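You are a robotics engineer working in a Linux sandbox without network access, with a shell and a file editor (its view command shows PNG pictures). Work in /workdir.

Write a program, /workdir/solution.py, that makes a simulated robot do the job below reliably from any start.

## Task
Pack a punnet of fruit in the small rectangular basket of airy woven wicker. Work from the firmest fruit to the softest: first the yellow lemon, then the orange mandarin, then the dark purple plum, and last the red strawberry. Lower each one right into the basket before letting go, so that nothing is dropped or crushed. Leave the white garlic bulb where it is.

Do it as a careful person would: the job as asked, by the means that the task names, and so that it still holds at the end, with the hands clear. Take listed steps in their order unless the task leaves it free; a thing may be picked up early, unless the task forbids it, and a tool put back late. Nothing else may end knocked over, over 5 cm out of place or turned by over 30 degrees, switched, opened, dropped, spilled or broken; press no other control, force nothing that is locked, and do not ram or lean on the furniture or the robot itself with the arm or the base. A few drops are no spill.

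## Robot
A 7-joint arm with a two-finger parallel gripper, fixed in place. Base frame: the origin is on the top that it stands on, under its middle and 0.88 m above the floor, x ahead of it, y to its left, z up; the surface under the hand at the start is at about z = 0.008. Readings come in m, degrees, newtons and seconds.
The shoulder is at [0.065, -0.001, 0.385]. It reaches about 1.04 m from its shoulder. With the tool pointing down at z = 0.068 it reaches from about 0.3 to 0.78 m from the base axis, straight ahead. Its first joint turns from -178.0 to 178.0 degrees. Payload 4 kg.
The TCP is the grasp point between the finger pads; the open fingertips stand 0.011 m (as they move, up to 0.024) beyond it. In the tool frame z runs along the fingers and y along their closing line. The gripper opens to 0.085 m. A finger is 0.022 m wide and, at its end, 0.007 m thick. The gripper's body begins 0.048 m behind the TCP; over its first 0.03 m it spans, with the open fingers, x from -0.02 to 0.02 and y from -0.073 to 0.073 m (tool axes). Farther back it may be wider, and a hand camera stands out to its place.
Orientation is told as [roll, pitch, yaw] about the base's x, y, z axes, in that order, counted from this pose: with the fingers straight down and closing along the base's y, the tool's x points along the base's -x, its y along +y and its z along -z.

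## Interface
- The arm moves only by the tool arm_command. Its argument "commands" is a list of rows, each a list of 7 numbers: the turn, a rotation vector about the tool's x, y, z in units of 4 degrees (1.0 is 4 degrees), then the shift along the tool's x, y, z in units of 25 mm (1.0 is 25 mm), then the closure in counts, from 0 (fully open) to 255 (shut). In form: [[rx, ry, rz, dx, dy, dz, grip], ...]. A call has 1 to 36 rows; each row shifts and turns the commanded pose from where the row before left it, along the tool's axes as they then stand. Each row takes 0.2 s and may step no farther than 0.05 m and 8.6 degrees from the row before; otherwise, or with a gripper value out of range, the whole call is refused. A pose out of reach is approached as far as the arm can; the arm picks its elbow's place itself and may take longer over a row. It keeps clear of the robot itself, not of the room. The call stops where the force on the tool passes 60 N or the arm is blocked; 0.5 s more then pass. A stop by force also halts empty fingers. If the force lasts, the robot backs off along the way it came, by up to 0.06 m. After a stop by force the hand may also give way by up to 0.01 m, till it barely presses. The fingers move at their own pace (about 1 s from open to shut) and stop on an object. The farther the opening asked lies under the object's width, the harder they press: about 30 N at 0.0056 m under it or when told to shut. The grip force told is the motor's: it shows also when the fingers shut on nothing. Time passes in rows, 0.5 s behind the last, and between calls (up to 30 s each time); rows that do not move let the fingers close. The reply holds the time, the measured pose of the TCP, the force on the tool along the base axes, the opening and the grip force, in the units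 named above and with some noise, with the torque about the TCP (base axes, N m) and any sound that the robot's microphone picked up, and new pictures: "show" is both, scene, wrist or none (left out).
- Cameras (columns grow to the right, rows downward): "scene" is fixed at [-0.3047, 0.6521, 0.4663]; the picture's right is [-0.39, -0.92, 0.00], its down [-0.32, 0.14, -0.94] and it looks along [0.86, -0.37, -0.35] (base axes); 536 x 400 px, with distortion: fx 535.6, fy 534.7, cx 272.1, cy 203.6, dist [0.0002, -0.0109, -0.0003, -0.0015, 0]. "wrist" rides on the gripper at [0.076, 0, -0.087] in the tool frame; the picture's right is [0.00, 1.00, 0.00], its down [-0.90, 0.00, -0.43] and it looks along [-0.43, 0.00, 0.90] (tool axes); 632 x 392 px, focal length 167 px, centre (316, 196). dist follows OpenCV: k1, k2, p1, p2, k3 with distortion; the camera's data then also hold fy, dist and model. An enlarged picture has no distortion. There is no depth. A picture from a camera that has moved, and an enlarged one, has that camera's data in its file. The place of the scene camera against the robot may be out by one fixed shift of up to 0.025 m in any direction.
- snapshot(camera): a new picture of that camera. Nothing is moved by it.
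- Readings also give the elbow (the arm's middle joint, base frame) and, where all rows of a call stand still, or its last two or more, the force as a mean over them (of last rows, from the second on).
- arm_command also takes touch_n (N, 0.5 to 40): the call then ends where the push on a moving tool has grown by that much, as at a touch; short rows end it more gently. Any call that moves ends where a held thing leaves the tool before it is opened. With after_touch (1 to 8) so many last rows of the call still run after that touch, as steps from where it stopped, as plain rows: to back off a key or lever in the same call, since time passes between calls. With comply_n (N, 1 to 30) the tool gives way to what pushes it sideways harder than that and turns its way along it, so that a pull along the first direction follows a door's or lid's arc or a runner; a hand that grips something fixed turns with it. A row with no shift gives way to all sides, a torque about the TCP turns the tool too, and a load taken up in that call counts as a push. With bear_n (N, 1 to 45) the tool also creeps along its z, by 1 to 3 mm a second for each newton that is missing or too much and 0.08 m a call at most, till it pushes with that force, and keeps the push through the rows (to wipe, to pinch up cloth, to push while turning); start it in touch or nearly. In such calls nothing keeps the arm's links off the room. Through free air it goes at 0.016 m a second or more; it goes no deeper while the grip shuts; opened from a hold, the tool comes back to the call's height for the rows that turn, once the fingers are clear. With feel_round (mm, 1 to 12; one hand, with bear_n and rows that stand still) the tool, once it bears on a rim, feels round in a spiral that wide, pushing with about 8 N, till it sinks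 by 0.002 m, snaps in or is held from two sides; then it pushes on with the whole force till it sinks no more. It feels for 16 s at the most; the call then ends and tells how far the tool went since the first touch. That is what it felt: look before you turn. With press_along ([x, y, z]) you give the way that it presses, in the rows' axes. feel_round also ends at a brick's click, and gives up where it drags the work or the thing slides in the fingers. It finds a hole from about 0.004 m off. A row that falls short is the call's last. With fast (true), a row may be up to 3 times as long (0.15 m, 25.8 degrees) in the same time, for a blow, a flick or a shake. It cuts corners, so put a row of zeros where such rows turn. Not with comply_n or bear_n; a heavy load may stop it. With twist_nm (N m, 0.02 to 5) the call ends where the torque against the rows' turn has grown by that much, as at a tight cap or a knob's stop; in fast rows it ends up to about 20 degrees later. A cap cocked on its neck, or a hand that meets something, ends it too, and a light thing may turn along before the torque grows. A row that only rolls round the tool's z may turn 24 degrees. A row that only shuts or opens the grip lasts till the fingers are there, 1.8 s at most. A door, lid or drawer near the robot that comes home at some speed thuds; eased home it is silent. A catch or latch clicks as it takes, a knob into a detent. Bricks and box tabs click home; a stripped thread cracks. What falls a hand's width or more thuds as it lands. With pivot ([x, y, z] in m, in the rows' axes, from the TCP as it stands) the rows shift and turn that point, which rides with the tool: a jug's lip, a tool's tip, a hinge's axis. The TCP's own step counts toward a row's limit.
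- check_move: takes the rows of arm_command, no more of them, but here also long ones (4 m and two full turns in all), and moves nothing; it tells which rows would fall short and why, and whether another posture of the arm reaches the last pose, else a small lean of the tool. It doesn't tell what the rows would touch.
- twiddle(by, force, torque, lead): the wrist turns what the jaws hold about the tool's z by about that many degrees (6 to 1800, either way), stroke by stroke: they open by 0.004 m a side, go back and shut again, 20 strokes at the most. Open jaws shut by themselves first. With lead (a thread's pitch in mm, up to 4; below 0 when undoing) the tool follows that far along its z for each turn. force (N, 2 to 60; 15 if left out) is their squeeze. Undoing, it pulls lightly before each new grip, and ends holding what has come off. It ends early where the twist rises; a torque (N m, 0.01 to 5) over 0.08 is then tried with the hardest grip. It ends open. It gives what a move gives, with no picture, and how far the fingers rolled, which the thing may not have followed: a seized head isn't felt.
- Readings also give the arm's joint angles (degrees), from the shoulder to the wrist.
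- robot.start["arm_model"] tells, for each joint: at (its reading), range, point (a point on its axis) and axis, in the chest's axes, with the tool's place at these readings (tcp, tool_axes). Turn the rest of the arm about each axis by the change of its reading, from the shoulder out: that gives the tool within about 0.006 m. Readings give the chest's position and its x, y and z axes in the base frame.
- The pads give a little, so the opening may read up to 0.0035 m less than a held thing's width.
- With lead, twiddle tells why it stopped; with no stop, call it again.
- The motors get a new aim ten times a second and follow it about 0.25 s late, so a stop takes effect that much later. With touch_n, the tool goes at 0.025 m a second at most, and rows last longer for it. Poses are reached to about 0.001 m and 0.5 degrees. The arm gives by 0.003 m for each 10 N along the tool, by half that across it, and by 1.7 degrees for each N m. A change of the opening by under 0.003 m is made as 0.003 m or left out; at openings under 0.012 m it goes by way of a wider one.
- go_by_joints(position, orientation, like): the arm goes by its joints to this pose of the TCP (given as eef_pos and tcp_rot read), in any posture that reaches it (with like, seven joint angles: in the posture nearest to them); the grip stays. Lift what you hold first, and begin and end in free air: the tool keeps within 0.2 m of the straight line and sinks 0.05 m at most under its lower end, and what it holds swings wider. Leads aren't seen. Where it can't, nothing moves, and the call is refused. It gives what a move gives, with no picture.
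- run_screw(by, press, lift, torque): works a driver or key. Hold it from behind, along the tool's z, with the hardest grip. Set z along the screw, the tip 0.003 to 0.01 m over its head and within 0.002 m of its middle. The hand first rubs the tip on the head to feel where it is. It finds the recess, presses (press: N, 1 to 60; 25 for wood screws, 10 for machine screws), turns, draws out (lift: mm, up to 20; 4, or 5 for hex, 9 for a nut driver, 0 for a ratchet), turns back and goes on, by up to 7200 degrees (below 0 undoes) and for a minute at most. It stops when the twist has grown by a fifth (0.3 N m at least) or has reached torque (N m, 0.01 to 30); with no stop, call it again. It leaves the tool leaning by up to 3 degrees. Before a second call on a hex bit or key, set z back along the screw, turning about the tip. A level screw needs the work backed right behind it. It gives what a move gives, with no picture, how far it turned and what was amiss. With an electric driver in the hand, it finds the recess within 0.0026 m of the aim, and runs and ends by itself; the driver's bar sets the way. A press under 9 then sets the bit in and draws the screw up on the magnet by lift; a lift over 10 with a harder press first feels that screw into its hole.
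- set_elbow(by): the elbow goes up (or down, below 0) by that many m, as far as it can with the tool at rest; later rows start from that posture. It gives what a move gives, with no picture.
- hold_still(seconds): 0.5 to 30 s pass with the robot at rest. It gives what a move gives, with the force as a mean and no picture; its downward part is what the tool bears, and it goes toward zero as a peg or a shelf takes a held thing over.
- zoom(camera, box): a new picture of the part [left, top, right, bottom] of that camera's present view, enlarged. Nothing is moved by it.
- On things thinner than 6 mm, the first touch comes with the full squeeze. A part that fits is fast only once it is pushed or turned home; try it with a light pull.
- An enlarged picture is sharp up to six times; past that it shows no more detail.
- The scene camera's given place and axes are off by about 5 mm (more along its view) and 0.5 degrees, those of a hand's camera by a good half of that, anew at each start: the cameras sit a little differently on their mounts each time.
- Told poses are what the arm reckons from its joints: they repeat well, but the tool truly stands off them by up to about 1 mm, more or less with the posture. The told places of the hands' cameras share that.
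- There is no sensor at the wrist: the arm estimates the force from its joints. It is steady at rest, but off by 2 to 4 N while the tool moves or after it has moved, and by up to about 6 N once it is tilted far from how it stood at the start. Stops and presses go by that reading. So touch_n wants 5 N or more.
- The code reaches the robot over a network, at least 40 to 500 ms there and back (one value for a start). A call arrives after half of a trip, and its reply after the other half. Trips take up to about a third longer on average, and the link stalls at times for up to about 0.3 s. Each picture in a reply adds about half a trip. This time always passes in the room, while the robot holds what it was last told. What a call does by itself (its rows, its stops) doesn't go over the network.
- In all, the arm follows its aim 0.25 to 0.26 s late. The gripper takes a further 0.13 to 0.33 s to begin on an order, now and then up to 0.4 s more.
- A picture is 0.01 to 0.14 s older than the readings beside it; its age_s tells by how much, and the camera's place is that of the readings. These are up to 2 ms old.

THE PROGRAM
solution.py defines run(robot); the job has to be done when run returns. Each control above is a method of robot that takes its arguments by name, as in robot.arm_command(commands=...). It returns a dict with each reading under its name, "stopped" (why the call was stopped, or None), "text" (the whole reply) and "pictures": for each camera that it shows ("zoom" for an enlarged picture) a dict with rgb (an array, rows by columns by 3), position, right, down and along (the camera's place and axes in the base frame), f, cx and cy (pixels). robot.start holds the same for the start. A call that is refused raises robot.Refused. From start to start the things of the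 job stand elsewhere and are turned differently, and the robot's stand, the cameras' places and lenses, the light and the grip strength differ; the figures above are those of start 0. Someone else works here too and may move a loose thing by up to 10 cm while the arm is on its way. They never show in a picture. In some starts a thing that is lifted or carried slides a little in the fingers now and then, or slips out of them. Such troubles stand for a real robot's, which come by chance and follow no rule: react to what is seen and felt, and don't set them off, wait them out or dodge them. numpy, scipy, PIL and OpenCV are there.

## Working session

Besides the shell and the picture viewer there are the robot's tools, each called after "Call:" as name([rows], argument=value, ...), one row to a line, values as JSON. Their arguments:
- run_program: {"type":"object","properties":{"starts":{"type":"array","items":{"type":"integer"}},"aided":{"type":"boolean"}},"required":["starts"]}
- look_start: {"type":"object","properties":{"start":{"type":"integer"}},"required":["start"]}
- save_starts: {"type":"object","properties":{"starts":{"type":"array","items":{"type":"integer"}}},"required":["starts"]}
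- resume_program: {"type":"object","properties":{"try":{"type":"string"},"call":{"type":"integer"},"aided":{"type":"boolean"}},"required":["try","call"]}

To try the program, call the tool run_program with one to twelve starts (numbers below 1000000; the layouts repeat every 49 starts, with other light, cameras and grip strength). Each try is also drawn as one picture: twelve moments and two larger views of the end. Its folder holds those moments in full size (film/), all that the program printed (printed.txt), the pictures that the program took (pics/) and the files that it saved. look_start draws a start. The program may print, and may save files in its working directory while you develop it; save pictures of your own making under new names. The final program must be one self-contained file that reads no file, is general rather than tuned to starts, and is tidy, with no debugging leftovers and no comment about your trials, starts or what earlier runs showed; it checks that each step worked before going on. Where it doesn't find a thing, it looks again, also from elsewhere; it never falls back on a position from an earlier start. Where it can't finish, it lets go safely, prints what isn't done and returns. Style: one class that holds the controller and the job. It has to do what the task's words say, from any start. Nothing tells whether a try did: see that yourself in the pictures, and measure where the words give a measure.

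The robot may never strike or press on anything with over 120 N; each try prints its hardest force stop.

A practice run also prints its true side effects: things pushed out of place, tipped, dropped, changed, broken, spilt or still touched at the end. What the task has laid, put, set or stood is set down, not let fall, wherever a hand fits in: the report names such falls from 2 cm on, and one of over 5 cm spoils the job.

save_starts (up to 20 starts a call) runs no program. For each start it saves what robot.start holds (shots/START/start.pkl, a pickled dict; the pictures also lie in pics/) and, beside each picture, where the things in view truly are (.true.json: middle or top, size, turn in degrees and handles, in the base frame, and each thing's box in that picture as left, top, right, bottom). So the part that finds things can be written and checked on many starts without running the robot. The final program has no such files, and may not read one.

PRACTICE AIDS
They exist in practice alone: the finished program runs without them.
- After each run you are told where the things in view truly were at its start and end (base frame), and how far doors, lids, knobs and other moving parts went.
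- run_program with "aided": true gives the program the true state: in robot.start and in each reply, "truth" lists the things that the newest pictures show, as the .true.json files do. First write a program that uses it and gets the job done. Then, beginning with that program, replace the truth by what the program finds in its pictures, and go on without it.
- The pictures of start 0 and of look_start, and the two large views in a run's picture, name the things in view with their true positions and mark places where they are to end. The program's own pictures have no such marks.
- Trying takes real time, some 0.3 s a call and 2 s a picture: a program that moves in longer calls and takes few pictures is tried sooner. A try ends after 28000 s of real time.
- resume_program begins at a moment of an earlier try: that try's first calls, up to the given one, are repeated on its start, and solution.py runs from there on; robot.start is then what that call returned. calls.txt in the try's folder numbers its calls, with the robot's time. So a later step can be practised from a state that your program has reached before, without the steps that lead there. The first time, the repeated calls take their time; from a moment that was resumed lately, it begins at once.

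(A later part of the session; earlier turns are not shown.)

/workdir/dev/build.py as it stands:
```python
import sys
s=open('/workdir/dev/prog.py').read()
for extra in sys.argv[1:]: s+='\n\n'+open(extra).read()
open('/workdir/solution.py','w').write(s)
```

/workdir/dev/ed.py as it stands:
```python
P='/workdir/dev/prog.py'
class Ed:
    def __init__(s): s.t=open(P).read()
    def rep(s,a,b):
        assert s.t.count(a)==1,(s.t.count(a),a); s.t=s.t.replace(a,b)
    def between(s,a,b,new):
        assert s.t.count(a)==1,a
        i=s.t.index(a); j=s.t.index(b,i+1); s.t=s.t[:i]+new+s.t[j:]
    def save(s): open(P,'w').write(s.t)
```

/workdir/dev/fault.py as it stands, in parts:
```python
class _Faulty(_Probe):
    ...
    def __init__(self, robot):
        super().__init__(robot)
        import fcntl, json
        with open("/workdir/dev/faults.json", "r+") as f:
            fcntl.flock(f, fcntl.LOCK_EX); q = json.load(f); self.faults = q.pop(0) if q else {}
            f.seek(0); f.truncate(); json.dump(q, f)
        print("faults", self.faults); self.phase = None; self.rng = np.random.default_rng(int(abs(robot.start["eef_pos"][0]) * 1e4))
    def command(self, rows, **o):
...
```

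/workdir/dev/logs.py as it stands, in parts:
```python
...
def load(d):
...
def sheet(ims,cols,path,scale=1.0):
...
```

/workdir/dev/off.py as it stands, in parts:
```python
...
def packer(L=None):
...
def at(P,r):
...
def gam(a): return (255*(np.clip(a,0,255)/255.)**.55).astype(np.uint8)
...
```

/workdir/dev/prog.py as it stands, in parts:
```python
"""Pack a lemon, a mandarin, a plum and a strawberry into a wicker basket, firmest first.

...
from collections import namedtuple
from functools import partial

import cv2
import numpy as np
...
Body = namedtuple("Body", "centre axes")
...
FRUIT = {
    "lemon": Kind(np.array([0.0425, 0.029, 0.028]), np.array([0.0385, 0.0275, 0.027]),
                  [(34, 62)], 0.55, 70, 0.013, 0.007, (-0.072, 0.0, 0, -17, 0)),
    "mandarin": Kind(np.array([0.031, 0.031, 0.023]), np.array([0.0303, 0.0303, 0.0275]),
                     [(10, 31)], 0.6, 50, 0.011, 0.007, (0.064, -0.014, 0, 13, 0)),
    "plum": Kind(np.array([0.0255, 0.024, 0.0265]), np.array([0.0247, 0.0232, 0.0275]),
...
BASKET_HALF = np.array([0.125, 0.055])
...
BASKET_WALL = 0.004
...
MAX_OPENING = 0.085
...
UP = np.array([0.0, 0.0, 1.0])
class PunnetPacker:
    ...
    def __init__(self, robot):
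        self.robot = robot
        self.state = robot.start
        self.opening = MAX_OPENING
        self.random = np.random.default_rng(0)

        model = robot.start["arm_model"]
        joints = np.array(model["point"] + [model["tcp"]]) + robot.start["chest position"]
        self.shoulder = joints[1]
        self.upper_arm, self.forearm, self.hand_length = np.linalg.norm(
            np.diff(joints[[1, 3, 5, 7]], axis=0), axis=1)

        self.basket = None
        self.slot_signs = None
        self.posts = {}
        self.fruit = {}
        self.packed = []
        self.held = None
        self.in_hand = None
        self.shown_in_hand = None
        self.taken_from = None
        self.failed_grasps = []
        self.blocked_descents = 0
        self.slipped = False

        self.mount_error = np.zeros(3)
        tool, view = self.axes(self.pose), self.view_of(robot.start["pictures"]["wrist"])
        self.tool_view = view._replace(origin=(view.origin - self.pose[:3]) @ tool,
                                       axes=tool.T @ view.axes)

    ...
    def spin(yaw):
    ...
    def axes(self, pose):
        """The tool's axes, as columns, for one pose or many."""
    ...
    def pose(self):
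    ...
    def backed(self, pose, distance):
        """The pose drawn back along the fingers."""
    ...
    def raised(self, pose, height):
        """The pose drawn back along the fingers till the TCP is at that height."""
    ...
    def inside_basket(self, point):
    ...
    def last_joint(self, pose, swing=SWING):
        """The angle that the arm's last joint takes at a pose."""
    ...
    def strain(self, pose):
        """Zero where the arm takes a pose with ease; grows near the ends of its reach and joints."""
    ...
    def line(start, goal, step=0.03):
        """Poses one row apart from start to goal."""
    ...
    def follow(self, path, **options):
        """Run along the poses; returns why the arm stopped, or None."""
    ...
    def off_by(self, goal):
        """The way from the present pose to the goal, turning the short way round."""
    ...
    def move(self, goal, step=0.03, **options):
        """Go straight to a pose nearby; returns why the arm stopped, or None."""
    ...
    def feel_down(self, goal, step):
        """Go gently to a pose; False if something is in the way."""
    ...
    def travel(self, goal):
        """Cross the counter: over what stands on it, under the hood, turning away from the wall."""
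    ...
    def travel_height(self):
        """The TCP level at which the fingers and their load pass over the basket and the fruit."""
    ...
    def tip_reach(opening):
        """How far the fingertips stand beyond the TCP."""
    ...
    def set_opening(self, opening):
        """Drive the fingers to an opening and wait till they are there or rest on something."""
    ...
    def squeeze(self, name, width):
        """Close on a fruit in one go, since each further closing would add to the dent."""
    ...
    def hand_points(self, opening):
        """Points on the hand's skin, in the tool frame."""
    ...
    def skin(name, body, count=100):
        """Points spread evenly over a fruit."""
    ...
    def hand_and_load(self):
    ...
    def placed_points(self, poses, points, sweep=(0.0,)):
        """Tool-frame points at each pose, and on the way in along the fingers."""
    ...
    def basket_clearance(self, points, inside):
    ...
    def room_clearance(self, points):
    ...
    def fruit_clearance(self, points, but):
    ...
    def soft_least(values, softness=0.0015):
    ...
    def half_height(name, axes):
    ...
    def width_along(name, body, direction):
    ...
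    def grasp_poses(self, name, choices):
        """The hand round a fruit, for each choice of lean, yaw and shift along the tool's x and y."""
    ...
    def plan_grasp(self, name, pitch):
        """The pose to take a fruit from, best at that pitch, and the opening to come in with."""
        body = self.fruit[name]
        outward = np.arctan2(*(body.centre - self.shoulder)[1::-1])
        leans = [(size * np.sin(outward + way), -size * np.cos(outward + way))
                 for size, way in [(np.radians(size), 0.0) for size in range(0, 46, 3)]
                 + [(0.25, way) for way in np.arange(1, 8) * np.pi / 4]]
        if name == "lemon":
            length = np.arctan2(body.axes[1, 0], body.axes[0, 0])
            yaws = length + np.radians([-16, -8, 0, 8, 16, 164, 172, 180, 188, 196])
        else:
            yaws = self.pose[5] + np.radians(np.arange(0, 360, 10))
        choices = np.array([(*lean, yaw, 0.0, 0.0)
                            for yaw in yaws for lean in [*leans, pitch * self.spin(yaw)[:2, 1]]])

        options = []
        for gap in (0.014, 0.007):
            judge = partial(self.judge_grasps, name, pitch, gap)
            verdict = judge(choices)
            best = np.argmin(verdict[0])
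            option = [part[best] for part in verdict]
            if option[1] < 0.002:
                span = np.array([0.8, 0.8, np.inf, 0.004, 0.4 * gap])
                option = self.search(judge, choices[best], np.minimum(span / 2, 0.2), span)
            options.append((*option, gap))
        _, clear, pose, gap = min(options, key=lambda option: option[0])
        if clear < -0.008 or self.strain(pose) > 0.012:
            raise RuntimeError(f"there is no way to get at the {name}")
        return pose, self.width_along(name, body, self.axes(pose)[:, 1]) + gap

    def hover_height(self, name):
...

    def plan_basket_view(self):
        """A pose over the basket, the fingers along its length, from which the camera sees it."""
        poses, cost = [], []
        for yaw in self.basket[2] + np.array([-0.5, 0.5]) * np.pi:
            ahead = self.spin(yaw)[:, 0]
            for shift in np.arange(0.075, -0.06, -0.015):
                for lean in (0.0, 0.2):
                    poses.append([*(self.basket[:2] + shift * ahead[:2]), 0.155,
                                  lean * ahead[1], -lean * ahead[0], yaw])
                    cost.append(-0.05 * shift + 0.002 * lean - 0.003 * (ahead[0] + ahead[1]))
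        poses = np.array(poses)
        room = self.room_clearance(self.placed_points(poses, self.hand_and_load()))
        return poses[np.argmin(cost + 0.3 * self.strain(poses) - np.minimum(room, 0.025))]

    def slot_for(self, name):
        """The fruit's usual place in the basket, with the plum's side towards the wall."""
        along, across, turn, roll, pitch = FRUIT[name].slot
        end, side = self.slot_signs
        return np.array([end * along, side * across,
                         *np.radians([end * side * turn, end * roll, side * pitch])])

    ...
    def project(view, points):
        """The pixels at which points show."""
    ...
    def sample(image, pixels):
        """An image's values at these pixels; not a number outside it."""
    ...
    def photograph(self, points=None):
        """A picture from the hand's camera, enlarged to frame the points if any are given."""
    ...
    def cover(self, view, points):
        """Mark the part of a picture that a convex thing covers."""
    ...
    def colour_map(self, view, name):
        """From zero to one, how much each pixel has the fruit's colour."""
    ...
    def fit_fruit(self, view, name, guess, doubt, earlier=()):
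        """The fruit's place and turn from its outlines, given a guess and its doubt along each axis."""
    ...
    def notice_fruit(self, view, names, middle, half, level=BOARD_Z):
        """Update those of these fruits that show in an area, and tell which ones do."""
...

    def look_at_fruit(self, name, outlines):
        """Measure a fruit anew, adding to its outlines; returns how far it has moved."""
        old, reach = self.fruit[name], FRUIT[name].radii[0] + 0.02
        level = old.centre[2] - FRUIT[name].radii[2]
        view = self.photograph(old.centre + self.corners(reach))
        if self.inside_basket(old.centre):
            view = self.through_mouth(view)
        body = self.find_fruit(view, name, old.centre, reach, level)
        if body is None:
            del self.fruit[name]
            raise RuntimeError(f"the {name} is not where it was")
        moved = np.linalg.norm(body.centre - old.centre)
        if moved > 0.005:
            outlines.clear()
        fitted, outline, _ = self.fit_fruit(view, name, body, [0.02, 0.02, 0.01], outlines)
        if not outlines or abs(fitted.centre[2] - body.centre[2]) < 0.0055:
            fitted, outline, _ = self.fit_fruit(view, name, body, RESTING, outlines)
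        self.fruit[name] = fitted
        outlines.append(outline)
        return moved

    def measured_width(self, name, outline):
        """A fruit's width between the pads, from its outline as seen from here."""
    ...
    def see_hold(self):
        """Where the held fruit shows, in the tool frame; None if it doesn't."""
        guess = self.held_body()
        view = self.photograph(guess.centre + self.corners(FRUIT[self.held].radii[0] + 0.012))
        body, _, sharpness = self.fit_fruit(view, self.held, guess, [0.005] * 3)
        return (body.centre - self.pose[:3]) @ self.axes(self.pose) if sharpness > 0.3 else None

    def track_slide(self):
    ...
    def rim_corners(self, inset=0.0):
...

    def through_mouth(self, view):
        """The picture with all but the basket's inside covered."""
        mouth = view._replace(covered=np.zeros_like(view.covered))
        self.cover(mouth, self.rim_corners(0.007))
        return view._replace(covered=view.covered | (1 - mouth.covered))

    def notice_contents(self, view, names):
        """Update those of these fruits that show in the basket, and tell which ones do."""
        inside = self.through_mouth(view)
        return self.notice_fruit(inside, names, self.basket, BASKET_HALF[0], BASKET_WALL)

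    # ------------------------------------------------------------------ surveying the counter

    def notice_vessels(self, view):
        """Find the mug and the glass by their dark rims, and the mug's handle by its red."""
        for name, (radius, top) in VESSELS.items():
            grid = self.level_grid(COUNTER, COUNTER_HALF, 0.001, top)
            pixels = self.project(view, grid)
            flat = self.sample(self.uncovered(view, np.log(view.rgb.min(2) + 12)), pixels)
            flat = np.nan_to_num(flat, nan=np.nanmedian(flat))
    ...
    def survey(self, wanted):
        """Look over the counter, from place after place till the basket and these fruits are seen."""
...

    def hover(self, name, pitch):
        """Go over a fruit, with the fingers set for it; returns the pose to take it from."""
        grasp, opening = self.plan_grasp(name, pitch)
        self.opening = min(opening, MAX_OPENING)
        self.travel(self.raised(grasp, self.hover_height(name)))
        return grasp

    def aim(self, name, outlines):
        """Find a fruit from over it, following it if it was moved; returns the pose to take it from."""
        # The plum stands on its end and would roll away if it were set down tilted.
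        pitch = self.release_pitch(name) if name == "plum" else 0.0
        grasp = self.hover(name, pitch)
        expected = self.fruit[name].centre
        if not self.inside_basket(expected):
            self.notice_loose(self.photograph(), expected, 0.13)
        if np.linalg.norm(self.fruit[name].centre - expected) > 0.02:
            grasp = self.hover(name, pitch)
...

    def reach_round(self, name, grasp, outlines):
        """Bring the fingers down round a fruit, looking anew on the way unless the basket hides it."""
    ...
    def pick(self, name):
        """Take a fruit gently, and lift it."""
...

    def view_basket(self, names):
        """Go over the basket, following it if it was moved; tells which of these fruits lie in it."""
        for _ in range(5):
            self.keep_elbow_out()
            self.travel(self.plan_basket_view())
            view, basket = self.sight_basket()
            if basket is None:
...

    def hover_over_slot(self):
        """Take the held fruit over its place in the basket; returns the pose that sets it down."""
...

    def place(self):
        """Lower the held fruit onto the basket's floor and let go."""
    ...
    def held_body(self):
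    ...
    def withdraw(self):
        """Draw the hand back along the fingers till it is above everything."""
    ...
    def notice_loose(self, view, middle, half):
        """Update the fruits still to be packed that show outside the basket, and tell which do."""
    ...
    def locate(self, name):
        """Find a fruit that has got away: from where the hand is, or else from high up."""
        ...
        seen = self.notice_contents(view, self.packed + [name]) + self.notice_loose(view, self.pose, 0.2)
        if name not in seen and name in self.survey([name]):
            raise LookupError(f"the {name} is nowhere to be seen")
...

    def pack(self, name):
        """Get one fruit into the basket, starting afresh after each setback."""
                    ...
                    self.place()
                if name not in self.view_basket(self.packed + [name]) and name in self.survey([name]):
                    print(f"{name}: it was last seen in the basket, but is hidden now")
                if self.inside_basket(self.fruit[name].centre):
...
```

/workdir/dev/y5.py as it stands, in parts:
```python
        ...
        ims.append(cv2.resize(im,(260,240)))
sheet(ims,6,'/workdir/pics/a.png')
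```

```bash
cd /workdir; ls runs/028_start153/film; cat > dev/y8.py <<'E'
from off import *
L=load('/workdir/runs/028_start154'); P=packer(); ims=[]
R=[r for r in L if r['tag']=='look_at_fruit' and len(r['packed'])==3][3:5]
i=L.index(R[0]) if False else [k for k,r in enumerate(L) if r is R[0]][0]
for r in L[i-2:i+2]: ims.append(gam(r['pic']['rgb'])); print(r['tag'],{k:np.round(v[0],3).tolist() for k,v in r['fruit'].items() if k=='strawberry'})
sheet(ims,2,'/workdir/pics/a.png',0.8)
E
cd dev; python3 y8.py
```

```text
00_0s.png
01_10s.png
02_17s.png
03_29s.png
04_36s.png
05_42s.png
06_48s.png
07_54s.png
08_60s.png
09_72s.png
10_78s.png
11_81s.png
survey {}
aim {'strawberry': [0.662, 0.228, 0.021]}
look_at_fruit {'strawberry': [0.662, 0.228, 0.021]}
locate {}
```

View /workdir/pics/a.png

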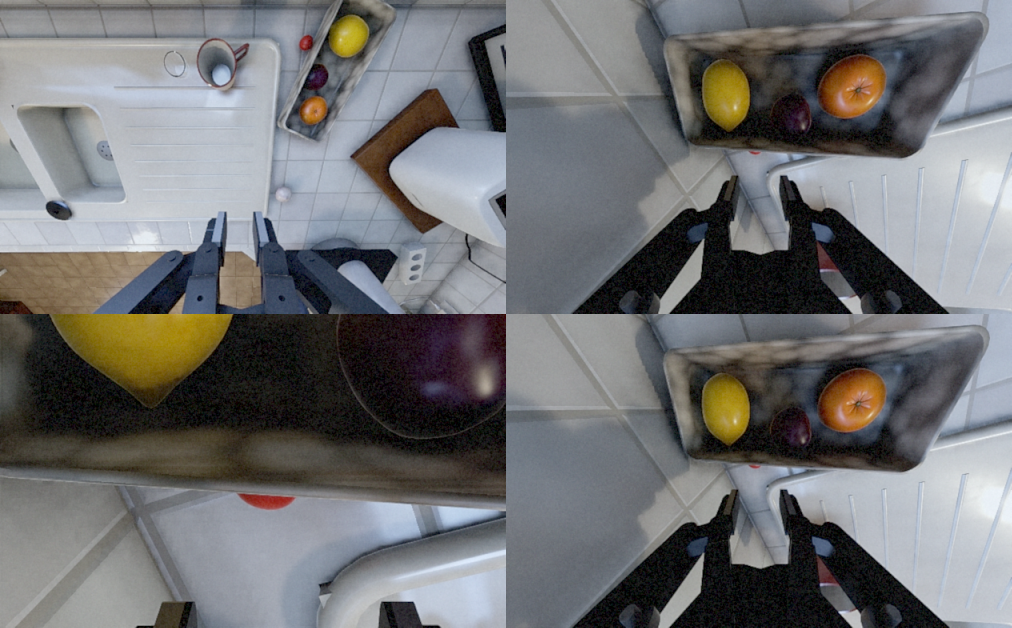

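```bash
cd /workdir; cat > dev/y9.py <<'E'
import cv2,json,numpy as np
im=cv2.imread('/workdir/runs/028_start153/film/08_60s.png'); print(im.shape)
c=json.load(open('/workdir/runs/028_start153/pics/000_scene.json')); print({k:c[k] for k in c if k!='rgb'})
im0=cv2.imread('/workdir/runs/028_start153/pics/000_scene.png')
k=im.shape[1]/im0.shape[1]
big=cv2.resize(im,(im0.shape[1]*2,im0.shape[0]*2),interpolation=cv2.INTER_CUBIC)
A=np.column_stack([c['right'],c['down'],c['along']])
def pr(p):
    s=(np.array(p)-c['position'])@A; return tuple((2*(c['f']*s[:2]/s[2]+[c['cx'],c['cy']])).astype(int).tolist())
for y in np.arange(0.1,0.61,0.1):
    for z in (0.1,0.2,0.3,0.4):
        cv2.circle(big,pr([0.727,y,z]),3,(0,0,255),-1); cv2.putText(big,'%.1f,%.1f'%(y,z),pr([0.727,y,z]),0,0.4,(0,0,255),1)
cv2.circle(big,pr([0.662,0.236,0.426]),5,(255,0,0),-1)
cv2.imwrite('/workdir/pics/a.png',big[:560,:700])
E
python3 dev/y9.py
```

```text
(400, 640, 3)
{'position': [0.0399, 1.0216, 0.4862], 'right': [-0.9483, -0.3173, 0.0], 'down': [-0.1385, 0.4138, -0.8998], 'along': [0.2855, -0.8533, -0.4363], 'f': 427.5, 'cx': 272.1, 'cy': 203.6, 'fy': 426.9, 'dist': [0.0002, -0.0109, -0.0003, -0.0015, 0], 'model': 'radial', 'age_s': 0.077}
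```

View /workdir/pics/a.png

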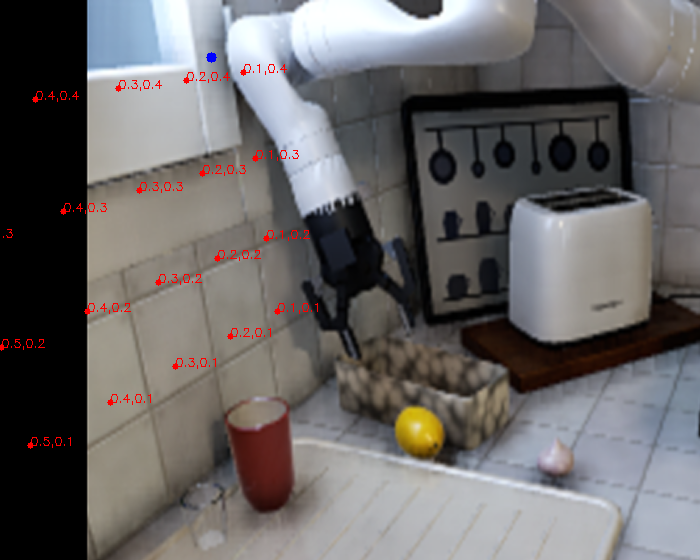

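```bash
cd /workdir; cp dev/prog.py dev/prog_v3.py; cat > dev/e5.py <<'E'
import sys; sys.path.insert(0,'dev')
from ed import Ed
e=Ed()
e.between('''# The fixed kitchen:''','''LOW_Z = 0.17''','''# The fixed kitchen: the counter's middle and half size, the drainboard's level, the back wall,
# the near lower corner of the window frame that stands out from it, and the highest TCP level at
# which the arm passes under the hood over the corner, with its elbow swung out by so much.
COUNTER, COUNTER_HALF = np.array([0.43, 0.42]), np.array([0.29, 0.40])
BOARD_Z = 0.008
WALL_X = 0.724
WINDOW = np.array([0.698, 0.21, 0.31])
''')
e.rep('''        distance = WALL_X - points[..., 0]
''','''        distance = np.minimum(WALL_X - points[..., 0], np.max(WINDOW - points, axis=-1))
''')
# bumps
e.rep('''        self.slipped = False

''','''        self.retakes = 0
        self.bumps = 0

''')
e.rep("            name, self.held, self.slipped = self.held, None, True\n","            name, self.held, self.retakes = self.held, None, 3\n")
e.between('''    def move(self, goal, step=0.03, **options):''','''    def feel_down(''','''    def way_to(self, goal, step=0.03):
        return self.line(self.pose, self.pose + self.off_by(goal), step)

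    def glide(self, path):
        """Run along poses in free air; if something is in the way, back off from it."""
        trail = np.vstack([self.pose, path])
        stopped = self.follow(path)
        if stopped:
            self.bumps += 1
            gaps = [np.linalg.norm(self.off_by(pose) * [1, 1, 1, 0.3, 0.3, 0.1]) for pose in trail]
            self.follow(self.way_to(trail[max(np.argmin(gaps) - 2, 0)], 0.015))
            raise RuntimeError(f"the arm was stopped: {stopped}")

    def arrive(self, goal):
        """Go straight to a pose in free air, and make sure of it."""
        for _ in range(3):
            change = self.off_by(goal)
            if np.linalg.norm(change[:3]) < 0.0015 and np.linalg.norm(change[3:]) < 0.012:
                return
            self.glide(self.way_to(goal))
        if np.linalg.norm(self.off_by(goal)[:3]) > 0.005:
            raise RuntimeError("a pose was out of reach")

''')
e.rep("            if not self.move(goal, step, touch_n=6.0):\n","            if not self.follow(self.way_to(goal, step), touch_n=6.0):\n")
e.rep('''        stopped = self.follow(next(filter(self.is_free, paths), paths[-1]))
        if stopped:
            raise RuntimeError(f"the arm was stopped: {stopped}")
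''','''        self.glide(next(filter(self.is_free, paths), paths[-1]))
''')
e.rep('''        stopped = self.move(self.raised(self.pose, self.travel_height()), 0.015)
        if stopped:
            raise RuntimeError(f"the arm was stopped: {stopped}")
''','''        self.withdraw(0.015)
''')
e.rep("        self.move(self.backed(self.pose, 0.03), 0.008)\n","        self.follow(self.way_to(self.backed(self.pose, 0.03), 0.008))\n")
e.between('''    def withdraw(self):''','''    def put_back''','''    def withdraw(self, step=0.02):
        """Draw the hand back along the fingers till it is above everything."""
        if self.pose[2] < self.travel_height() - 0.003:
            self.glide(self.way_to(self.raised(self.pose, self.travel_height()), step))

''')
# grasp judge
e.between('''        body, poses = self.fruit[name], self.grasp_poses(name, choices)''','''        if name == "lemon":
            cost +=''','''        body, poses = self.fruit[name], self.grasp_poses(name, choices)
        above, inside = self.raised(poses, self.hover_height(name)), self.inside_basket(body.centre)
        hand = self.hand_points(2 * FRUIT[name].radii[1] + gap)
        points = self.placed_points(poses, hand, (0.0, 0.015, 0.04))
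        ground = body.centre[2] - self.half_height(name, body.axes)
        room = np.minimum(self.room_clearance(points),
                          self.room_clearance(self.placed_points(above, hand)))
        clear = self.soft_least([
            np.full(len(poses), 0.014), self.fruit_clearance(points, name),
            self.basket_clearance(points, inside), 3 * (room - 0.008),
            0.006 + 3 * (points[..., 2].min(-1) - ground - 0.002)])

        sight = np.linspace(self.tool_view.origin - 0.1 * inside * UP, 0.01 * UP, 20)
        hidden = np.maximum(0.01 - self.basket_clearance(self.placed_points(poses, sight), inside), 0)
        tilt = np.linalg.norm(poses[:, 3:5] - pitch * self.spin(poses[:, 5])[:, :2, 1], axis=1)
        wrist_turn = np.abs(self.last_joint(poses) - np.radians(self.state["joint angles"][6]))
        closing = self.axes(poses)[..., 1]
        skew = np.abs(closing @ body.axes[:, 0])
        cost = (6 * np.maximum(0.002 - clear, 0.0) - clear - 0.6 * gap + 2 * hidden
                + 3 * (self.strain(poses) + self.strain(above)) + 0.0006 * wrist_turn
                + 0.012 * tilt + 0.02 * np.abs(closing[:, 2]) + np.abs(choices[:, 3:]).sum(1))
''')
e.between('''        self.failed_grasps, self.blocked_descents = [], 0''','''                if self.held:
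                    self.place()''','''        self.failed_grasps, self.blocked_descents, self.retakes, self.bumps = [], 0, 0, 0
        for _ in range(12):
            if self.bumps > 2:
                break
            try:
                self.withdraw()
                if not self.held:
                    if name not in self.fruit:
                        self.locate(name)
                    # One that fell into the basket is taken up again and set down properly.
                    if self.retakes > 0 or not self.inside_basket(self.fruit[name].centre):
                        self.retakes -= 1
                        self.pick(name)
''')
e.rep('''        self.held, self.taken_from = name, self.pose
''','''        self.held, self.taken_from, self.retakes = name, self.pose, 0
''')
# one place notes a failed grasp
e.rep('''                self.failed_grasps.append(grasp)
                raise RuntimeError(f"the fingers met''','''                raise RuntimeError(f"the fingers met''')
e.rep('''            self.failed_grasps.append(self.pose)
''','')
e.rep('''        self.opening = min(opening, MAX_OPENING)
        self.travel(''','''        self.opening, self.last_grasp = min(opening, MAX_OPENING), grasp
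        self.travel(''')
e.save()
E
grep -n "failed_grasps\|self.move(" dev/prog.py
```

```text
86:        self.failed_grasps = []
235:            stopped = self.move(goal)
245:            if not self.move(goal, step, touch_n=6.0):
480:        for pose in self.failed_grasps:
1026:                self.failed_grasps.append(grasp)
1041:            self.failed_grasps.append(self.pose)
1049:        stopped = self.move(self.raised(self.pose, self.travel_height()), 0.015)
1110:        self.move(self.backed(self.pose, 0.03), 0.008)
1116:            self.move(self.raised(self.pose, self.travel_height()), 0.02)
1140:        self.failed_grasps, self.blocked_descents = [], 0
```

```bash
cd /workdir; python3 - <<'E'
s=open('dev/e5.py').read()
i=s.index("e.rep('''        self.opening = min(opening, MAX_OPENING)")
s=s[:i]+'''e.between(\'\'\'    def pick(self, name):\'\'\',\'\'\'    def view_basket(\'\'\',\'\'\'    def close_on(self, name, outline):
        """Grip the fruit between the fingers gently, and note how it sits there."""
        body, axes = self.fruit[name], self.axes(self.pose)
        if not self.squeeze(name, self.measured_width(name, outline)):
            self.set_opening(self.opening + 0.018)
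            raise RuntimeError(f"the fingers closed beside the {name}")
        del self.fruit[name]
        self.held, self.taken_from = name, self.pose
        self.in_hand = Body((body.centre - self.pose[:3]) @ axes * [1, 0, 1], axes.T @ body.axes)
        shown = None if self.inside_basket(body.centre) else self.see_hold()
        self.shown_in_hand = self.in_hand.centre if shown is None else shown

    def pick(self, name):
        """Take a fruit and lift it; a way of taking it that fails is avoided next time."""
        outlines = []
        try:
            self.reach_round(name, self.aim(name, outlines), outlines)
            self.close_on(name, outlines[-1])
        except RuntimeError:
            self.failed_grasps.append(self.pose)
            raise
        self.failed_grasps, self.retakes = [], 0
        self.withdraw(0.015)

\'\'\')
e.save()
'''
open('dev/e5.py','w').write(s)
E
python3 dev/e5.py
cat > dev/faults.json <<'E'
[{"lemon":["carry",1.0],"mandarin":["carry",0.75],"plum":["carry",1.0],"strawberry":["carry",0.75]},
 {"lemon":["slot",1.0],"plum":["slot",1.0],"strawberry":["carry",0.95]},
 {"lemon":["down",0.3],"plum":["down",0.3],"strawberry":["slot",1.0]},
 {"mandarin":["slot",1.0],"strawberry":["down",0.4]}]
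E
python3 - <<'E'
s=open('/workdir/dev/fault.py').read()
a=s.index("        import fcntl, json"); b=s.index('        print("faults"')
s=s[:a]+'''        import json, pickle
        plans = json.load(open("/workdir/dev/faults.json")); t = {t["name"]: t for t in robot.start["truth"]}["lemon"]["centre"]
        self.faults = min(plans, key=lambda p: np.hypot(p[0] - t[0], p[1] - t[1]))[2]
'''+s[b:]
open('/workdir/dev/fault.py','w').write(s)
import json
f=json.load(open('/workdir/dev/faults.json'))
json.dump([[0.4,0.445,f[0]],[0.249,0.421,f[1]],[0.41,0.353,f[2]],[0.459,0.482,f[3]]],open('/workdir/dev/faults.json','w'))
E
python3 dev/build.py dev/probe.py dev/fault.py; python3 -c "import solution"; python3 -m pyflakes dev/prog.py 2>&1 | head
```

```text
python3.13: No module named pyflakes
```

Call:
run_program(starts=[153,154,160,162], aided=true)

```text
start 153: the program ran to its end; ended at 65 s after 30 calls; force stops 0; side effects: lemon was dropped, not set down; picture: runs/029_start153/film.png
truly, at the start (base frame, m): lemon middle [0.4, 0.445, 0.036], turned -64.0 degrees; condiment basket middle [0.535, 0.153, 0.035], turned 169.0 degrees; mandarin middle [0.293, 0.632, 0.031], turned 108.0 degrees; plum middle [0.256, 0.542, 0.035], turned -132.0 degrees; strawberry middle [0.255, 0.456, 0.021], turned 68.0 degrees; toaster lever middle [0.359, -0.187, 0.157], slid to -0.0 (shut 0.0, open 0.076); toaster middle [0.379, -0.163, 0.125], turned -40.0 degrees; garlic middle [0.3, 0.23, 0.023], turned -90.0 degrees; toaster board middle [0.365, -0.18, 0.015], turned -130.0 degrees
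truly, at the end (base frame, m): lemon middle [0.487, 0.245, 0.029], turned 168.0 degrees; condiment basket middle [0.535, 0.151, 0.035], turned 169.0 degrees; mandarin middle [0.293, 0.632, 0.031], turned 108.0 degrees; plum middle [0.256, 0.542, 0.035], turned -132.0 degrees; strawberry middle [0.255, 0.456, 0.021], turned 68.0 degrees; red mug middle [0.619, 0.395, 0.058], turned -60.0 degrees; garlic middle [0.3, 0.23, 0.023], turned -90.0 degrees; small glass middle [0.62, 0.5, 0.036], turned -90.0 degrees
truly, parts that move: toaster lever slides from 0 (shut) to 76 (open) mm: -0 at the start, -0 to -0 on the way, -0 at the end
faults {'lemon': ['carry', 1.0], 'mandarin': ['carry', 0.75], 'plum': ['carry', 1.0], 'strawberry': ['carry', 0.75]}
lemon: the lemon slipped out of the fingers
lemon: there is no way to get at the lemon
lemon: there is no way to get at the lemon
lemon: there is no way to get at the lemon
lemon: there is no way to get at the lemon
lemon: there is no way to get at the lemon
lemon: there is no way to get at the lemon
lemon: there is no way to get at the lemon
lemon: there is no way to get at the lemon
lemon: there is no way to get at the lemon
lemon: there is no way to get at the lemon
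lemon: there is no way to get at the lemon
Stopped: the lemon could not be packed
Not packed: lemon, mandarin, plum, strawberry

start 154: the program ran to its end; ended at 315 s after 203 calls; force stops 0; side effects: none; picture: runs/029_start154/film.png
truly, at the start (base frame, m): lemon middle [0.249, 0.421, 0.036], turned 26.0 degrees; condiment basket middle [0.596, 0.178, 0.035], turned 159.0 degrees; mandarin middle [0.486, 0.668, 0.031], turned 77.0 degrees; plum middle [0.379, 0.345, 0.035], turned 72.0 degrees; strawberry middle [0.499, 0.493, 0.021], turned 78.0 degrees; toaster lever middle [0.359, -0.187, 0.157], slid to -0.0 (shut 0.0, open 0.076); toaster middle [0.379, -0.163, 0.125], turned -40.0 degrees; garlic middle [0.3, 0.23, 0.023], turned -90.0 degrees; toaster board middle [0.365, -0.18, 0.015], turned -130.0 degrees
truly, at the end (base frame, m): lemon middle [0.665, 0.144, 0.03], turned 102.0 degrees; condiment basket middle [0.598, 0.167, 0.035], turned 163.0 degrees; mandarin middle [0.529, 0.169, 0.027], turned 62.0 degrees; plum middle [0.588, 0.183, 0.027], turned 103.0 degrees; strawberry middle [0.595, 0.134, 0.017], turned -105.0 degrees; red mug middle [0.619, 0.395, 0.058], turned -60.0 degrees; garlic middle [0.3, 0.23, 0.023], turned -90.0 degrees; small glass middle [0.62, 0.5, 0.036], turned -90.0 degrees
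truly, parts that move: toaster lever slides from 0 (shut) to 76 (open) mm: -0 at the start, -0 to -0 on the way, -0 at the end; tap spout turns from -10 (shut) to 70 (open) degrees: 0 at the start, 0 to 0 on the way, 0 at the end
faults {'lemon': ['slot', 1.0], 'plum': ['slot', 1.0], 'strawberry': ['carry', 0.95]}
lemon: the lemon slipped out of the fingers
slid lemon 4.9 [0.0, 2.6, 0.6]
plum: the plum slipped out of the fingers
slid plum 9.5 [0.7, 4.1, -6.7]
strawberry: the strawberry slipped out of the fingers
unseen {'plum'} strawberry
All four fruits are in the basket.

start 160: the program ran to its end; ended at 354 s after 234 calls; force stops 0; side effects: none; picture: runs/029_start160/film.png
truly, at the start (base frame, m): lemon middle [0.41, 0.353, 0.036], turned -147.0 degrees; condiment basket middle [0.662, 0.12, 0.035], turned -90.0 degrees; mandarin middle [0.458, 0.506, 0.031], turned -79.0 degrees; plum middle [0.377, 0.442, 0.035], turned 95.0 degrees; strawberry middle [0.377, 0.564, 0.021], turned 146.0 degrees
truly, at the end (base frame, m): lemon middle [0.653, 0.041, 0.032], turned -7.0 degrees; condiment basket middle [0.654, 0.12, 0.035], turned -90.0 degrees; mandarin middle [0.644, 0.185, 0.027], turned -140.0 degrees; plum middle [0.682, 0.13, 0.028], turned -28.0 degrees; strawberry middle [0.637, 0.114, 0.018], turned -90.0 degrees; red mug middle [0.619, 0.395, 0.058], turned -60.0 degrees; garlic middle [0.3, 0.23, 0.023], turned -90.0 degrees; small glass middle [0.62, 0.5, 0.036], turned -90.0 degrees
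truly, parts that move: toaster lever slides from 0 (shut) to 76 (open) mm: -0 at the start, -0 to -0 on the way, -0 at the end
faults {'lemon': ['down', 0.3], 'plum': ['down', 0.3], 'strawberry': ['slot', 1.0]}
lemon: the lemon slipped out of the fingers
plum: the plum slipped out of the fingers
unseen {'plum'} None
strawberry: the arm was stopped: left
slid strawberry 6.3 [28.8, 18.3, 127.5]
tight strawberry -1.2
slid strawberry 4.5 [8.1, 11.3, 87.2]
tight strawberry -1.3
strawberry: the strawberry slipped out of the fingers
unseen {'strawberry'} None
All four fruits are in the basket.

start 162: the program ran to its end; ended at 254 s after 159 calls; force stops 0; side effects: strawberry was dropped, not set down; picture: runs/029_start162/film.png
truly, at the start (base frame, m): lemon middle [0.459, 0.482, 0.036], turned -56.0 degrees; condiment basket middle [0.662, 0.12, 0.035], turned -90.0 degrees; mandarin middle [0.377, 0.678, 0.031], turned 93.0 degrees; plum middle [0.251, 0.451, 0.035], turned 125.0 degrees; strawberry middle [0.382, 0.533, 0.021], turned -106.0 degrees; garlic middle [0.3, 0.23, 0.023], turned -90.0 degrees
truly, at the end (base frame, m): lemon middle [0.669, 0.036, 0.032], turned 179.0 degrees; condiment basket middle [0.663, 0.12, 0.035], turned -90.0 degrees; mandarin middle [0.644, 0.178, 0.026], turned 6.0 degrees; plum middle [0.684, 0.127, 0.031], turned -154.0 degrees; strawberry middle [0.638, 0.133, 0.016], turned 177.0 degrees; red mug middle [0.619, 0.395, 0.058], turned -60.0 degrees; garlic middle [0.3, 0.23, 0.023], turned -90.0 degrees; small glass middle [0.62, 0.5, 0.036], turned -90.0 degrees
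truly, parts that move: tap lever turns from 0 (shut) to 28 (open) degrees: -0 at the start, -0 to -0 on the way, -0 at the end
faults {'mandarin': ['slot', 1.0], 'strawberry': ['down', 0.4]}
mandarin: the mandarin slipped out of the fingers
slid mandarin 6.5 [-0.7, 1.2, -1.4]
strawberry: the strawberry slipped out of the fingers
Stopped: the strawberry is nowhere to be seen
Not packed: strawberry
```

```bash
cd /workdir; cp dev/prog.py dev/prog_v4.py; cat > dev/e6.py <<'E'
import sys; sys.path.insert(0,'dev')
from ed import Ed
e=Ed()
# held fruit must show its colour
e.rep('''        return (body.centre - self.pose[:3]) @ self.axes(self.pose) if sharpness > 0.3 else None
''','''        core = (self.skin(self.held, body) + body.centre) / 2
        coloured = self.sample(self.colour_map(view, self.held), self.project(view, core[None])) > 0
        if sharpness < 0.3 or coloured.mean() < 0.3:
            return None
        return (body.centre - self.pose[:3]) @ self.axes(self.pose)
''')
# a second basket view
e.between('''    def plan_basket_view(self):''','''    def slot_for(''','''    def plan_basket_view(self, turn=np.pi / 2):
        """A pose, turned so from the basket's heading, that brings the camera over its middle."""
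        poses, cost = [], []
        for yaw in self.basket[2] + turn + np.array([-np.pi, 0.0]):
            ahead, left = self.spin(yaw).T[:2, :2]
            for shift, aside, lean in product(np.arange(0.075, -0.06, -0.015), (0, -0.03, 0.03), (0, 0.2)):
                poses.append([*(self.basket[:2] + shift * ahead + aside * left), 0.155, *-lean * left, yaw])
                cost.append(0.05 * (abs(aside) - shift) + 0.002 * lean - 0.003 * ahead.sum())
        poses = np.array(poses)
        room = self.room_clearance(self.placed_points(poses, self.hand_and_load()))
        return poses[np.argmin(cost + 0.3 * self.strain(poses) - np.minimum(room, 0.025))]

''')
e.rep('''from functools import partial
''','''from functools import partial
from itertools import product
''')
e.rep('''    def view_basket(self, names):''','''    def view_basket(self, names, turn=np.pi / 2):''')
e.rep("            self.travel(self.plan_basket_view())\n","            self.travel(self.plan_basket_view(turn))\n")
e.rep('''    def hover_over_slot(self):''','''    def shows_in_basket(self, name):
        """Look into the basket for a fruit, across it and then along it."""
        return any(name in self.view_basket(self.packed + [name], turn) for turn in (np.pi / 2, 0.0))

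    def hover_over_slot(self):''')
e.between('''        if name not in seen and name in self.survey''','''    def pack(''','''        if name not in seen:
            self.survey([name])
        if name not in self.fruit or self.inside_basket(self.fruit[name].centre):
            self.shows_in_basket(name)
        if name not in self.fruit:
            raise LookupError(f"the {name} is nowhere to be seen")

''')
e.rep('''                if name not in self.view_basket(self.packed + [name]) and name in self.survey([name]):
''','''                if not self.shows_in_basket(name) and name in self.survey([name]):
''')
# a fruit in the basket is taken from where the basket view showed it
e.rep('''        if self.inside_basket(old.centre):
            view = self.through_mouth(view)
''','')
e.between('''    def through_mouth(self, view):''','''    # ------------------------------------------------------------------ surveying''','''    def notice_contents(self, view, names):
        """Update those of these fruits that show in the basket, and tell which ones do."""
        mouth = view._replace(covered=np.zeros_like(view.covered))
        self.cover(mouth, self.rim_corners(0.007))
        view = view._replace(covered=view.covered | (1 - mouth.covered))
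        return self.notice_fruit(view, names, self.basket, BASKET_HALF[0], BASKET_WALL)

''')
e.rep('''        if not self.inside_basket(expected):
            self.notice_loose(self.photograph(), expected, 0.13)
''','''        if self.inside_basket(expected):
            return grasp
        self.notice_loose(self.photograph(), expected, 0.13)
''')
e.rep('''    def close_on(self, name, outline):''','''    def close_on(self, name, outlines):''')
e.rep('''        if not self.squeeze(name, self.measured_width(name, outline)):
''','''        width = self.width_along(name, body, axes[:, 1])
        if not self.squeeze(name, self.measured_width(name, outlines[-1]) if outlines else width):
''')
e.rep("            self.close_on(name, outlines[-1])\n","            self.close_on(name, outlines)\n")
e.rep('''        sight = np.linspace(self.tool_view.origin - 0.1 * inside * UP, 0.01 * UP, 20)
        hidden = np.maximum(0.01 - self.basket_clearance(self.placed_points(poses, sight), inside), 0)
''','''        sight = self.placed_points(poses, np.linspace(self.tool_view.origin, 0.01 * UP, 20))
        hidden = 0.0 if inside else np.maximum(0.01 - self.basket_clearance(sight, False), 0.0)
''')
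# rolling a hemmed-in fruit clear
e.rep('''        """The pose to take a fruit from, best at that pitch, and the opening to come in with."""''',
      '''        """The pose to take a fruit from, best at that pitch, its clearance and the jaws' opening."""''')
e.rep('''        if clear < -0.008 or self.strain(pose) > 0.012:
            raise RuntimeError(f"there is no way to get at the {name}")
        return pose, self.width_along''','''        if self.strain(pose) > 0.012:
            raise LookupError(f"the {name} is out of reach")
        return pose, clear, self.width_along''')
e.between('''    def hover(self, name, pitch):''','''        self.opening = min(opening''','''    def roll_clear(self, name):
        """Roll a hemmed-in fruit towards free space, under the shut fingertips."""
        body = self.fruit[name]
        headings = np.arange(16) * np.pi / 8
        ways = self.spin(headings)[..., 0]
        ends = (body.centre + 0.025 * ways)[:, None]
        best = np.argmax(np.min([self.basket_clearance(ends, self.inside_basket(body.centre)),
                                 self.room_clearance(ends), self.fruit_clearance(ends, name)], axis=0))
        height = self.half_height(name, body.axes) + self.tip_reach(0.0) - 0.006
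        on_top = body.centre - 0.25 * FRUIT[name].radii[1] * ways[best] + height * UP
        poses = np.array([[*on_top, 0.0, 0.0, headings[best] + turn] for turn in (0.0, np.pi)])
        room = self.room_clearance(self.placed_points(poses, self.hand_points(0.0))) - self.strain(poses)
        if room.max() > 0.005:
            pose = poses[np.argmax(room)]
            self.set_opening(0.003)
            self.travel(self.raised(pose, self.travel_height()))
            self.feel_down(pose, 0.003)
            del self.fruit[name]
            self.follow(self.way_to(self.pose + [*0.04 * ways[best], 0.0, 0.0, 0.0], 0.004))

    def hover(self, name, pitch):
        """Go over a fruit, with the fingers set for it; returns the pose to take it from."""
        grasp, clear, opening = self.plan_grasp(name, pitch)
        if clear < -0.006:
            self.roll_clear(name)
            raise RuntimeError(f"the {name} lay hemmed in")
''')
e.save()
p=open('dev/probe.py').read()
p=p.replace('''    def view_basket(self, names):
        r = super().view_basket(names);''','''    def view_basket(self, names, *a):
        r = super().view_basket(names, *a);''')
open('dev/probe.py','w').write(p)
E
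python3 dev/e6.py; cat > dev/y10.py <<'E'
from off import *
out={}
for d in sorted(glob.glob('/workdir/runs/02[5-9]_*')):
    L=load(d); P=packer()
    for r in L:
        if r['tag']=='see_hold':
            v=at(P,r); n=r['held']; g=P.held_body()
            b,o,s=P.fit_fruit(v,n,g,[0.005]*3)
            core=(P.skin(n,b)+b.centre)/2
            c=(P.sample(P.colour_map(v,n),P.project(v,core[None]))>0).mean()
            out.setdefault((n,r['state']['grasp_force']>1.5),[]).append((s,c,r['state']['grasp_force']))
for k,v in sorted(out.items()):
    v=np.array(v); print(k,len(v),'sharp %.2f-%.2f colour %.2f (5%%: %.2f)-%.2f force min %.1f'%(v[:,0].min(),v[:,0].max(),v[:,1].min(),np.quantile(v[:,1],.05),v[:,1].max(),v[:,2].min()), '' if k[1] else int(((v[:,0]>=.3)&(v[:,1]>=.3)).sum()))
E
cd dev; python3 y10.py; cd ..; python3 dev/build.py dev/probe.py dev/fault.py; python3 -c "import solution"
```

```text
('lemon', False) 10 sharp 0.07-0.30 colour 0.00 (5%: 0.00)-0.43 force min 0.0 0
('lemon', True) 115 sharp 0.46-0.75 colour 0.84 (5%: 0.86)-1.00 force min 4.7 
('mandarin', False) 8 sharp 0.16-0.33 colour 0.00 (5%: 0.00)-0.50 force min 0.0 0
('mandarin', True) 114 sharp 0.37-0.70 colour 0.18 (5%: 0.73)-1.00 force min 7.8 
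('plum', False) 9 sharp 0.14-0.24 colour 0.00 (5%: 0.00)-0.21 force min 0.0 0
('plum', True) 117 sharp 0.36-0.71 colour 0.53 (5%: 0.67)-0.99 force min 4.4 
('strawberry', False) 20 sharp 0.02-0.44 colour 0.00 (5%: 0.00)-0.65 force min 0.0 5
('strawberry', True) 112 sharp 0.44-0.65 colour 0.84 (5%: 0.90)-1.00 force min 4.7 
```

Call:
run_program(starts=[153,160,162], aided=true)

```text
start 153: the program ran to its end; ended at 306 s after 160 calls; force stops 0; side effects: none; picture: runs/030_start153/film.png
truly, at the start (base frame, m): lemon middle [0.4, 0.445, 0.036], turned -64.0 degrees; condiment basket middle [0.535, 0.153, 0.035], turned 169.0 degrees; mandarin middle [0.293, 0.632, 0.031], turned 108.0 degrees; plum middle [0.256, 0.542, 0.035], turned -132.0 degrees; strawberry middle [0.255, 0.456, 0.021], turned 68.0 degrees; toaster lever middle [0.359, -0.187, 0.157], slid to -0.0 (shut 0.0, open 0.076); toaster middle [0.379, -0.163, 0.125], turned -40.0 degrees; garlic middle [0.3, 0.23, 0.023], turned -90.0 degrees; toaster board middle [0.365, -0.18, 0.015], turned -130.0 degrees
truly, at the end (base frame, m): lemon middle [0.605, 0.137, 0.032], turned -82.0 degrees; condiment basket middle [0.534, 0.147, 0.035], turned 170.0 degrees; mandarin middle [0.466, 0.143, 0.027], turned 35.0 degrees; plum middle [0.533, 0.173, 0.026], turned -160.0 degrees; strawberry middle [0.255, 0.456, 0.021], turned 68.0 degrees; red mug middle [0.619, 0.395, 0.058], turned -60.0 degrees; garlic middle [0.3, 0.23, 0.023], turned -90.0 degrees; small glass middle [0.62, 0.5, 0.036], turned -90.0 degrees
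truly, parts that move: toaster lever slides from 0 (shut) to 76 (open) mm: -0 at the start, -0 to -0 on the way, -0 at the end
faults {'lemon': ['carry', 1.0], 'mandarin': ['carry', 0.75], 'plum': ['carry', 1.0], 'strawberry': ['carry', 0.75]}
lemon: the lemon slipped out of the fingers
mandarin: the mandarin slipped out of the fingers
plum: the plum slipped out of the fingers
strawberry: the strawberry lay hemmed in
strawberry: the strawberry lay hemmed in
strawberry: the strawberry lay hemmed in
strawberry: the strawberry lay hemmed in
strawberry: the strawberry lay hemmed in
strawberry: the strawberry lay hemmed in
strawberry: the strawberry lay hemmed in
strawberry: the strawberry lay hemmed in
strawberry: the strawberry lay hemmed in
strawberry: the strawberry lay hemmed in
strawberry: the strawberry lay hemmed in
strawberry: the strawberry lay hemmed in
Stopped: the strawberry could not be packed
Not packed: strawberry

start 160: the program ran to its end; ended at 338 s after 211 calls; force stops 0; side effects: none; picture: runs/030_start160/film.png
truly, at the start (base frame, m): lemon middle [0.41, 0.353, 0.036], turned -147.0 degrees; condiment basket middle [0.662, 0.12, 0.035], turned -90.0 degrees; mandarin middle [0.458, 0.506, 0.031], turned -79.0 degrees; plum middle [0.377, 0.442, 0.035], turned 95.0 degrees; strawberry middle [0.377, 0.564, 0.021], turned 146.0 degrees
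truly, at the end (base frame, m): lemon middle [0.655, 0.048, 0.032], turned 4.0 degrees; condiment basket middle [0.661, 0.12, 0.035], turned -90.0 degrees; mandarin middle [0.649, 0.187, 0.027], turned -129.0 degrees; plum middle [0.676, 0.097, 0.026], turned -83.0 degrees; strawberry middle [0.63, 0.109, 0.018], turned 101.0 degrees; red mug middle [0.619, 0.395, 0.058], turned -60.0 degrees; garlic middle [0.3, 0.23, 0.023], turned -90.0 degrees; small glass middle [0.62, 0.5, 0.036], turned -90.0 degrees
truly, parts that move: toaster lever slides from 0 (shut) to 76 (open) mm: -0 at the start, -0 to -0 on the way, -0 at the end
faults {'lemon': ['down', 0.3], 'plum': ['down', 0.3], 'strawberry': ['slot', 1.0]}
lemon: the lemon slipped out of the fingers
plum: the plum slipped out of the fingers
strawberry: the strawberry slipped out of the fingers
unseen {'strawberry'} None
unseen {'strawberry'} None
unseen {'lemon'} None
All four fruits are in the basket.

start 162: the program ran to its end; ended at 273 s after 174 calls; force stops 0; side effects: none; picture: runs/030_start162/film.png
truly, at the start (base frame, m): lemon middle [0.459, 0.482, 0.036], turned -56.0 degrees; condiment basket middle [0.662, 0.12, 0.035], turned -90.0 degrees; mandarin middle [0.377, 0.678, 0.031], turned 93.0 degrees; plum middle [0.251, 0.451, 0.035], turned 125.0 degrees; strawberry middle [0.382, 0.533, 0.021], turned -106.0 degrees; garlic middle [0.3, 0.23, 0.023], turned -90.0 degrees
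truly, at the end (base frame, m): lemon middle [0.663, 0.047, 0.033], turned -176.0 degrees; condiment basket middle [0.662, 0.12, 0.035], turned -90.0 degrees; mandarin middle [0.649, 0.185, 0.027], turned 12.0 degrees; plum middle [0.685, 0.127, 0.031], turned -75.0 degrees; strawberry middle [0.64, 0.116, 0.017], turned -173.0 degrees; red mug middle [0.619, 0.395, 0.058], turned -60.0 degrees; small glass middle [0.62, 0.5, 0.036], turned -90.0 degrees; garlic middle [0.3, 0.23, 0.023], turned -90.0 degrees
truly, parts that move: tap lever turns from 0 (shut) to 28 (open) degrees: -0 at the start, -0 to -0 on the way, -0 at the end
faults {'mandarin': ['slot', 1.0], 'strawberry': ['down', 0.4]}
mandarin: the mandarin slipped out of the fingers
strawberry: the strawberry slipped out of the fingers
All four fruits are in the basket.
```

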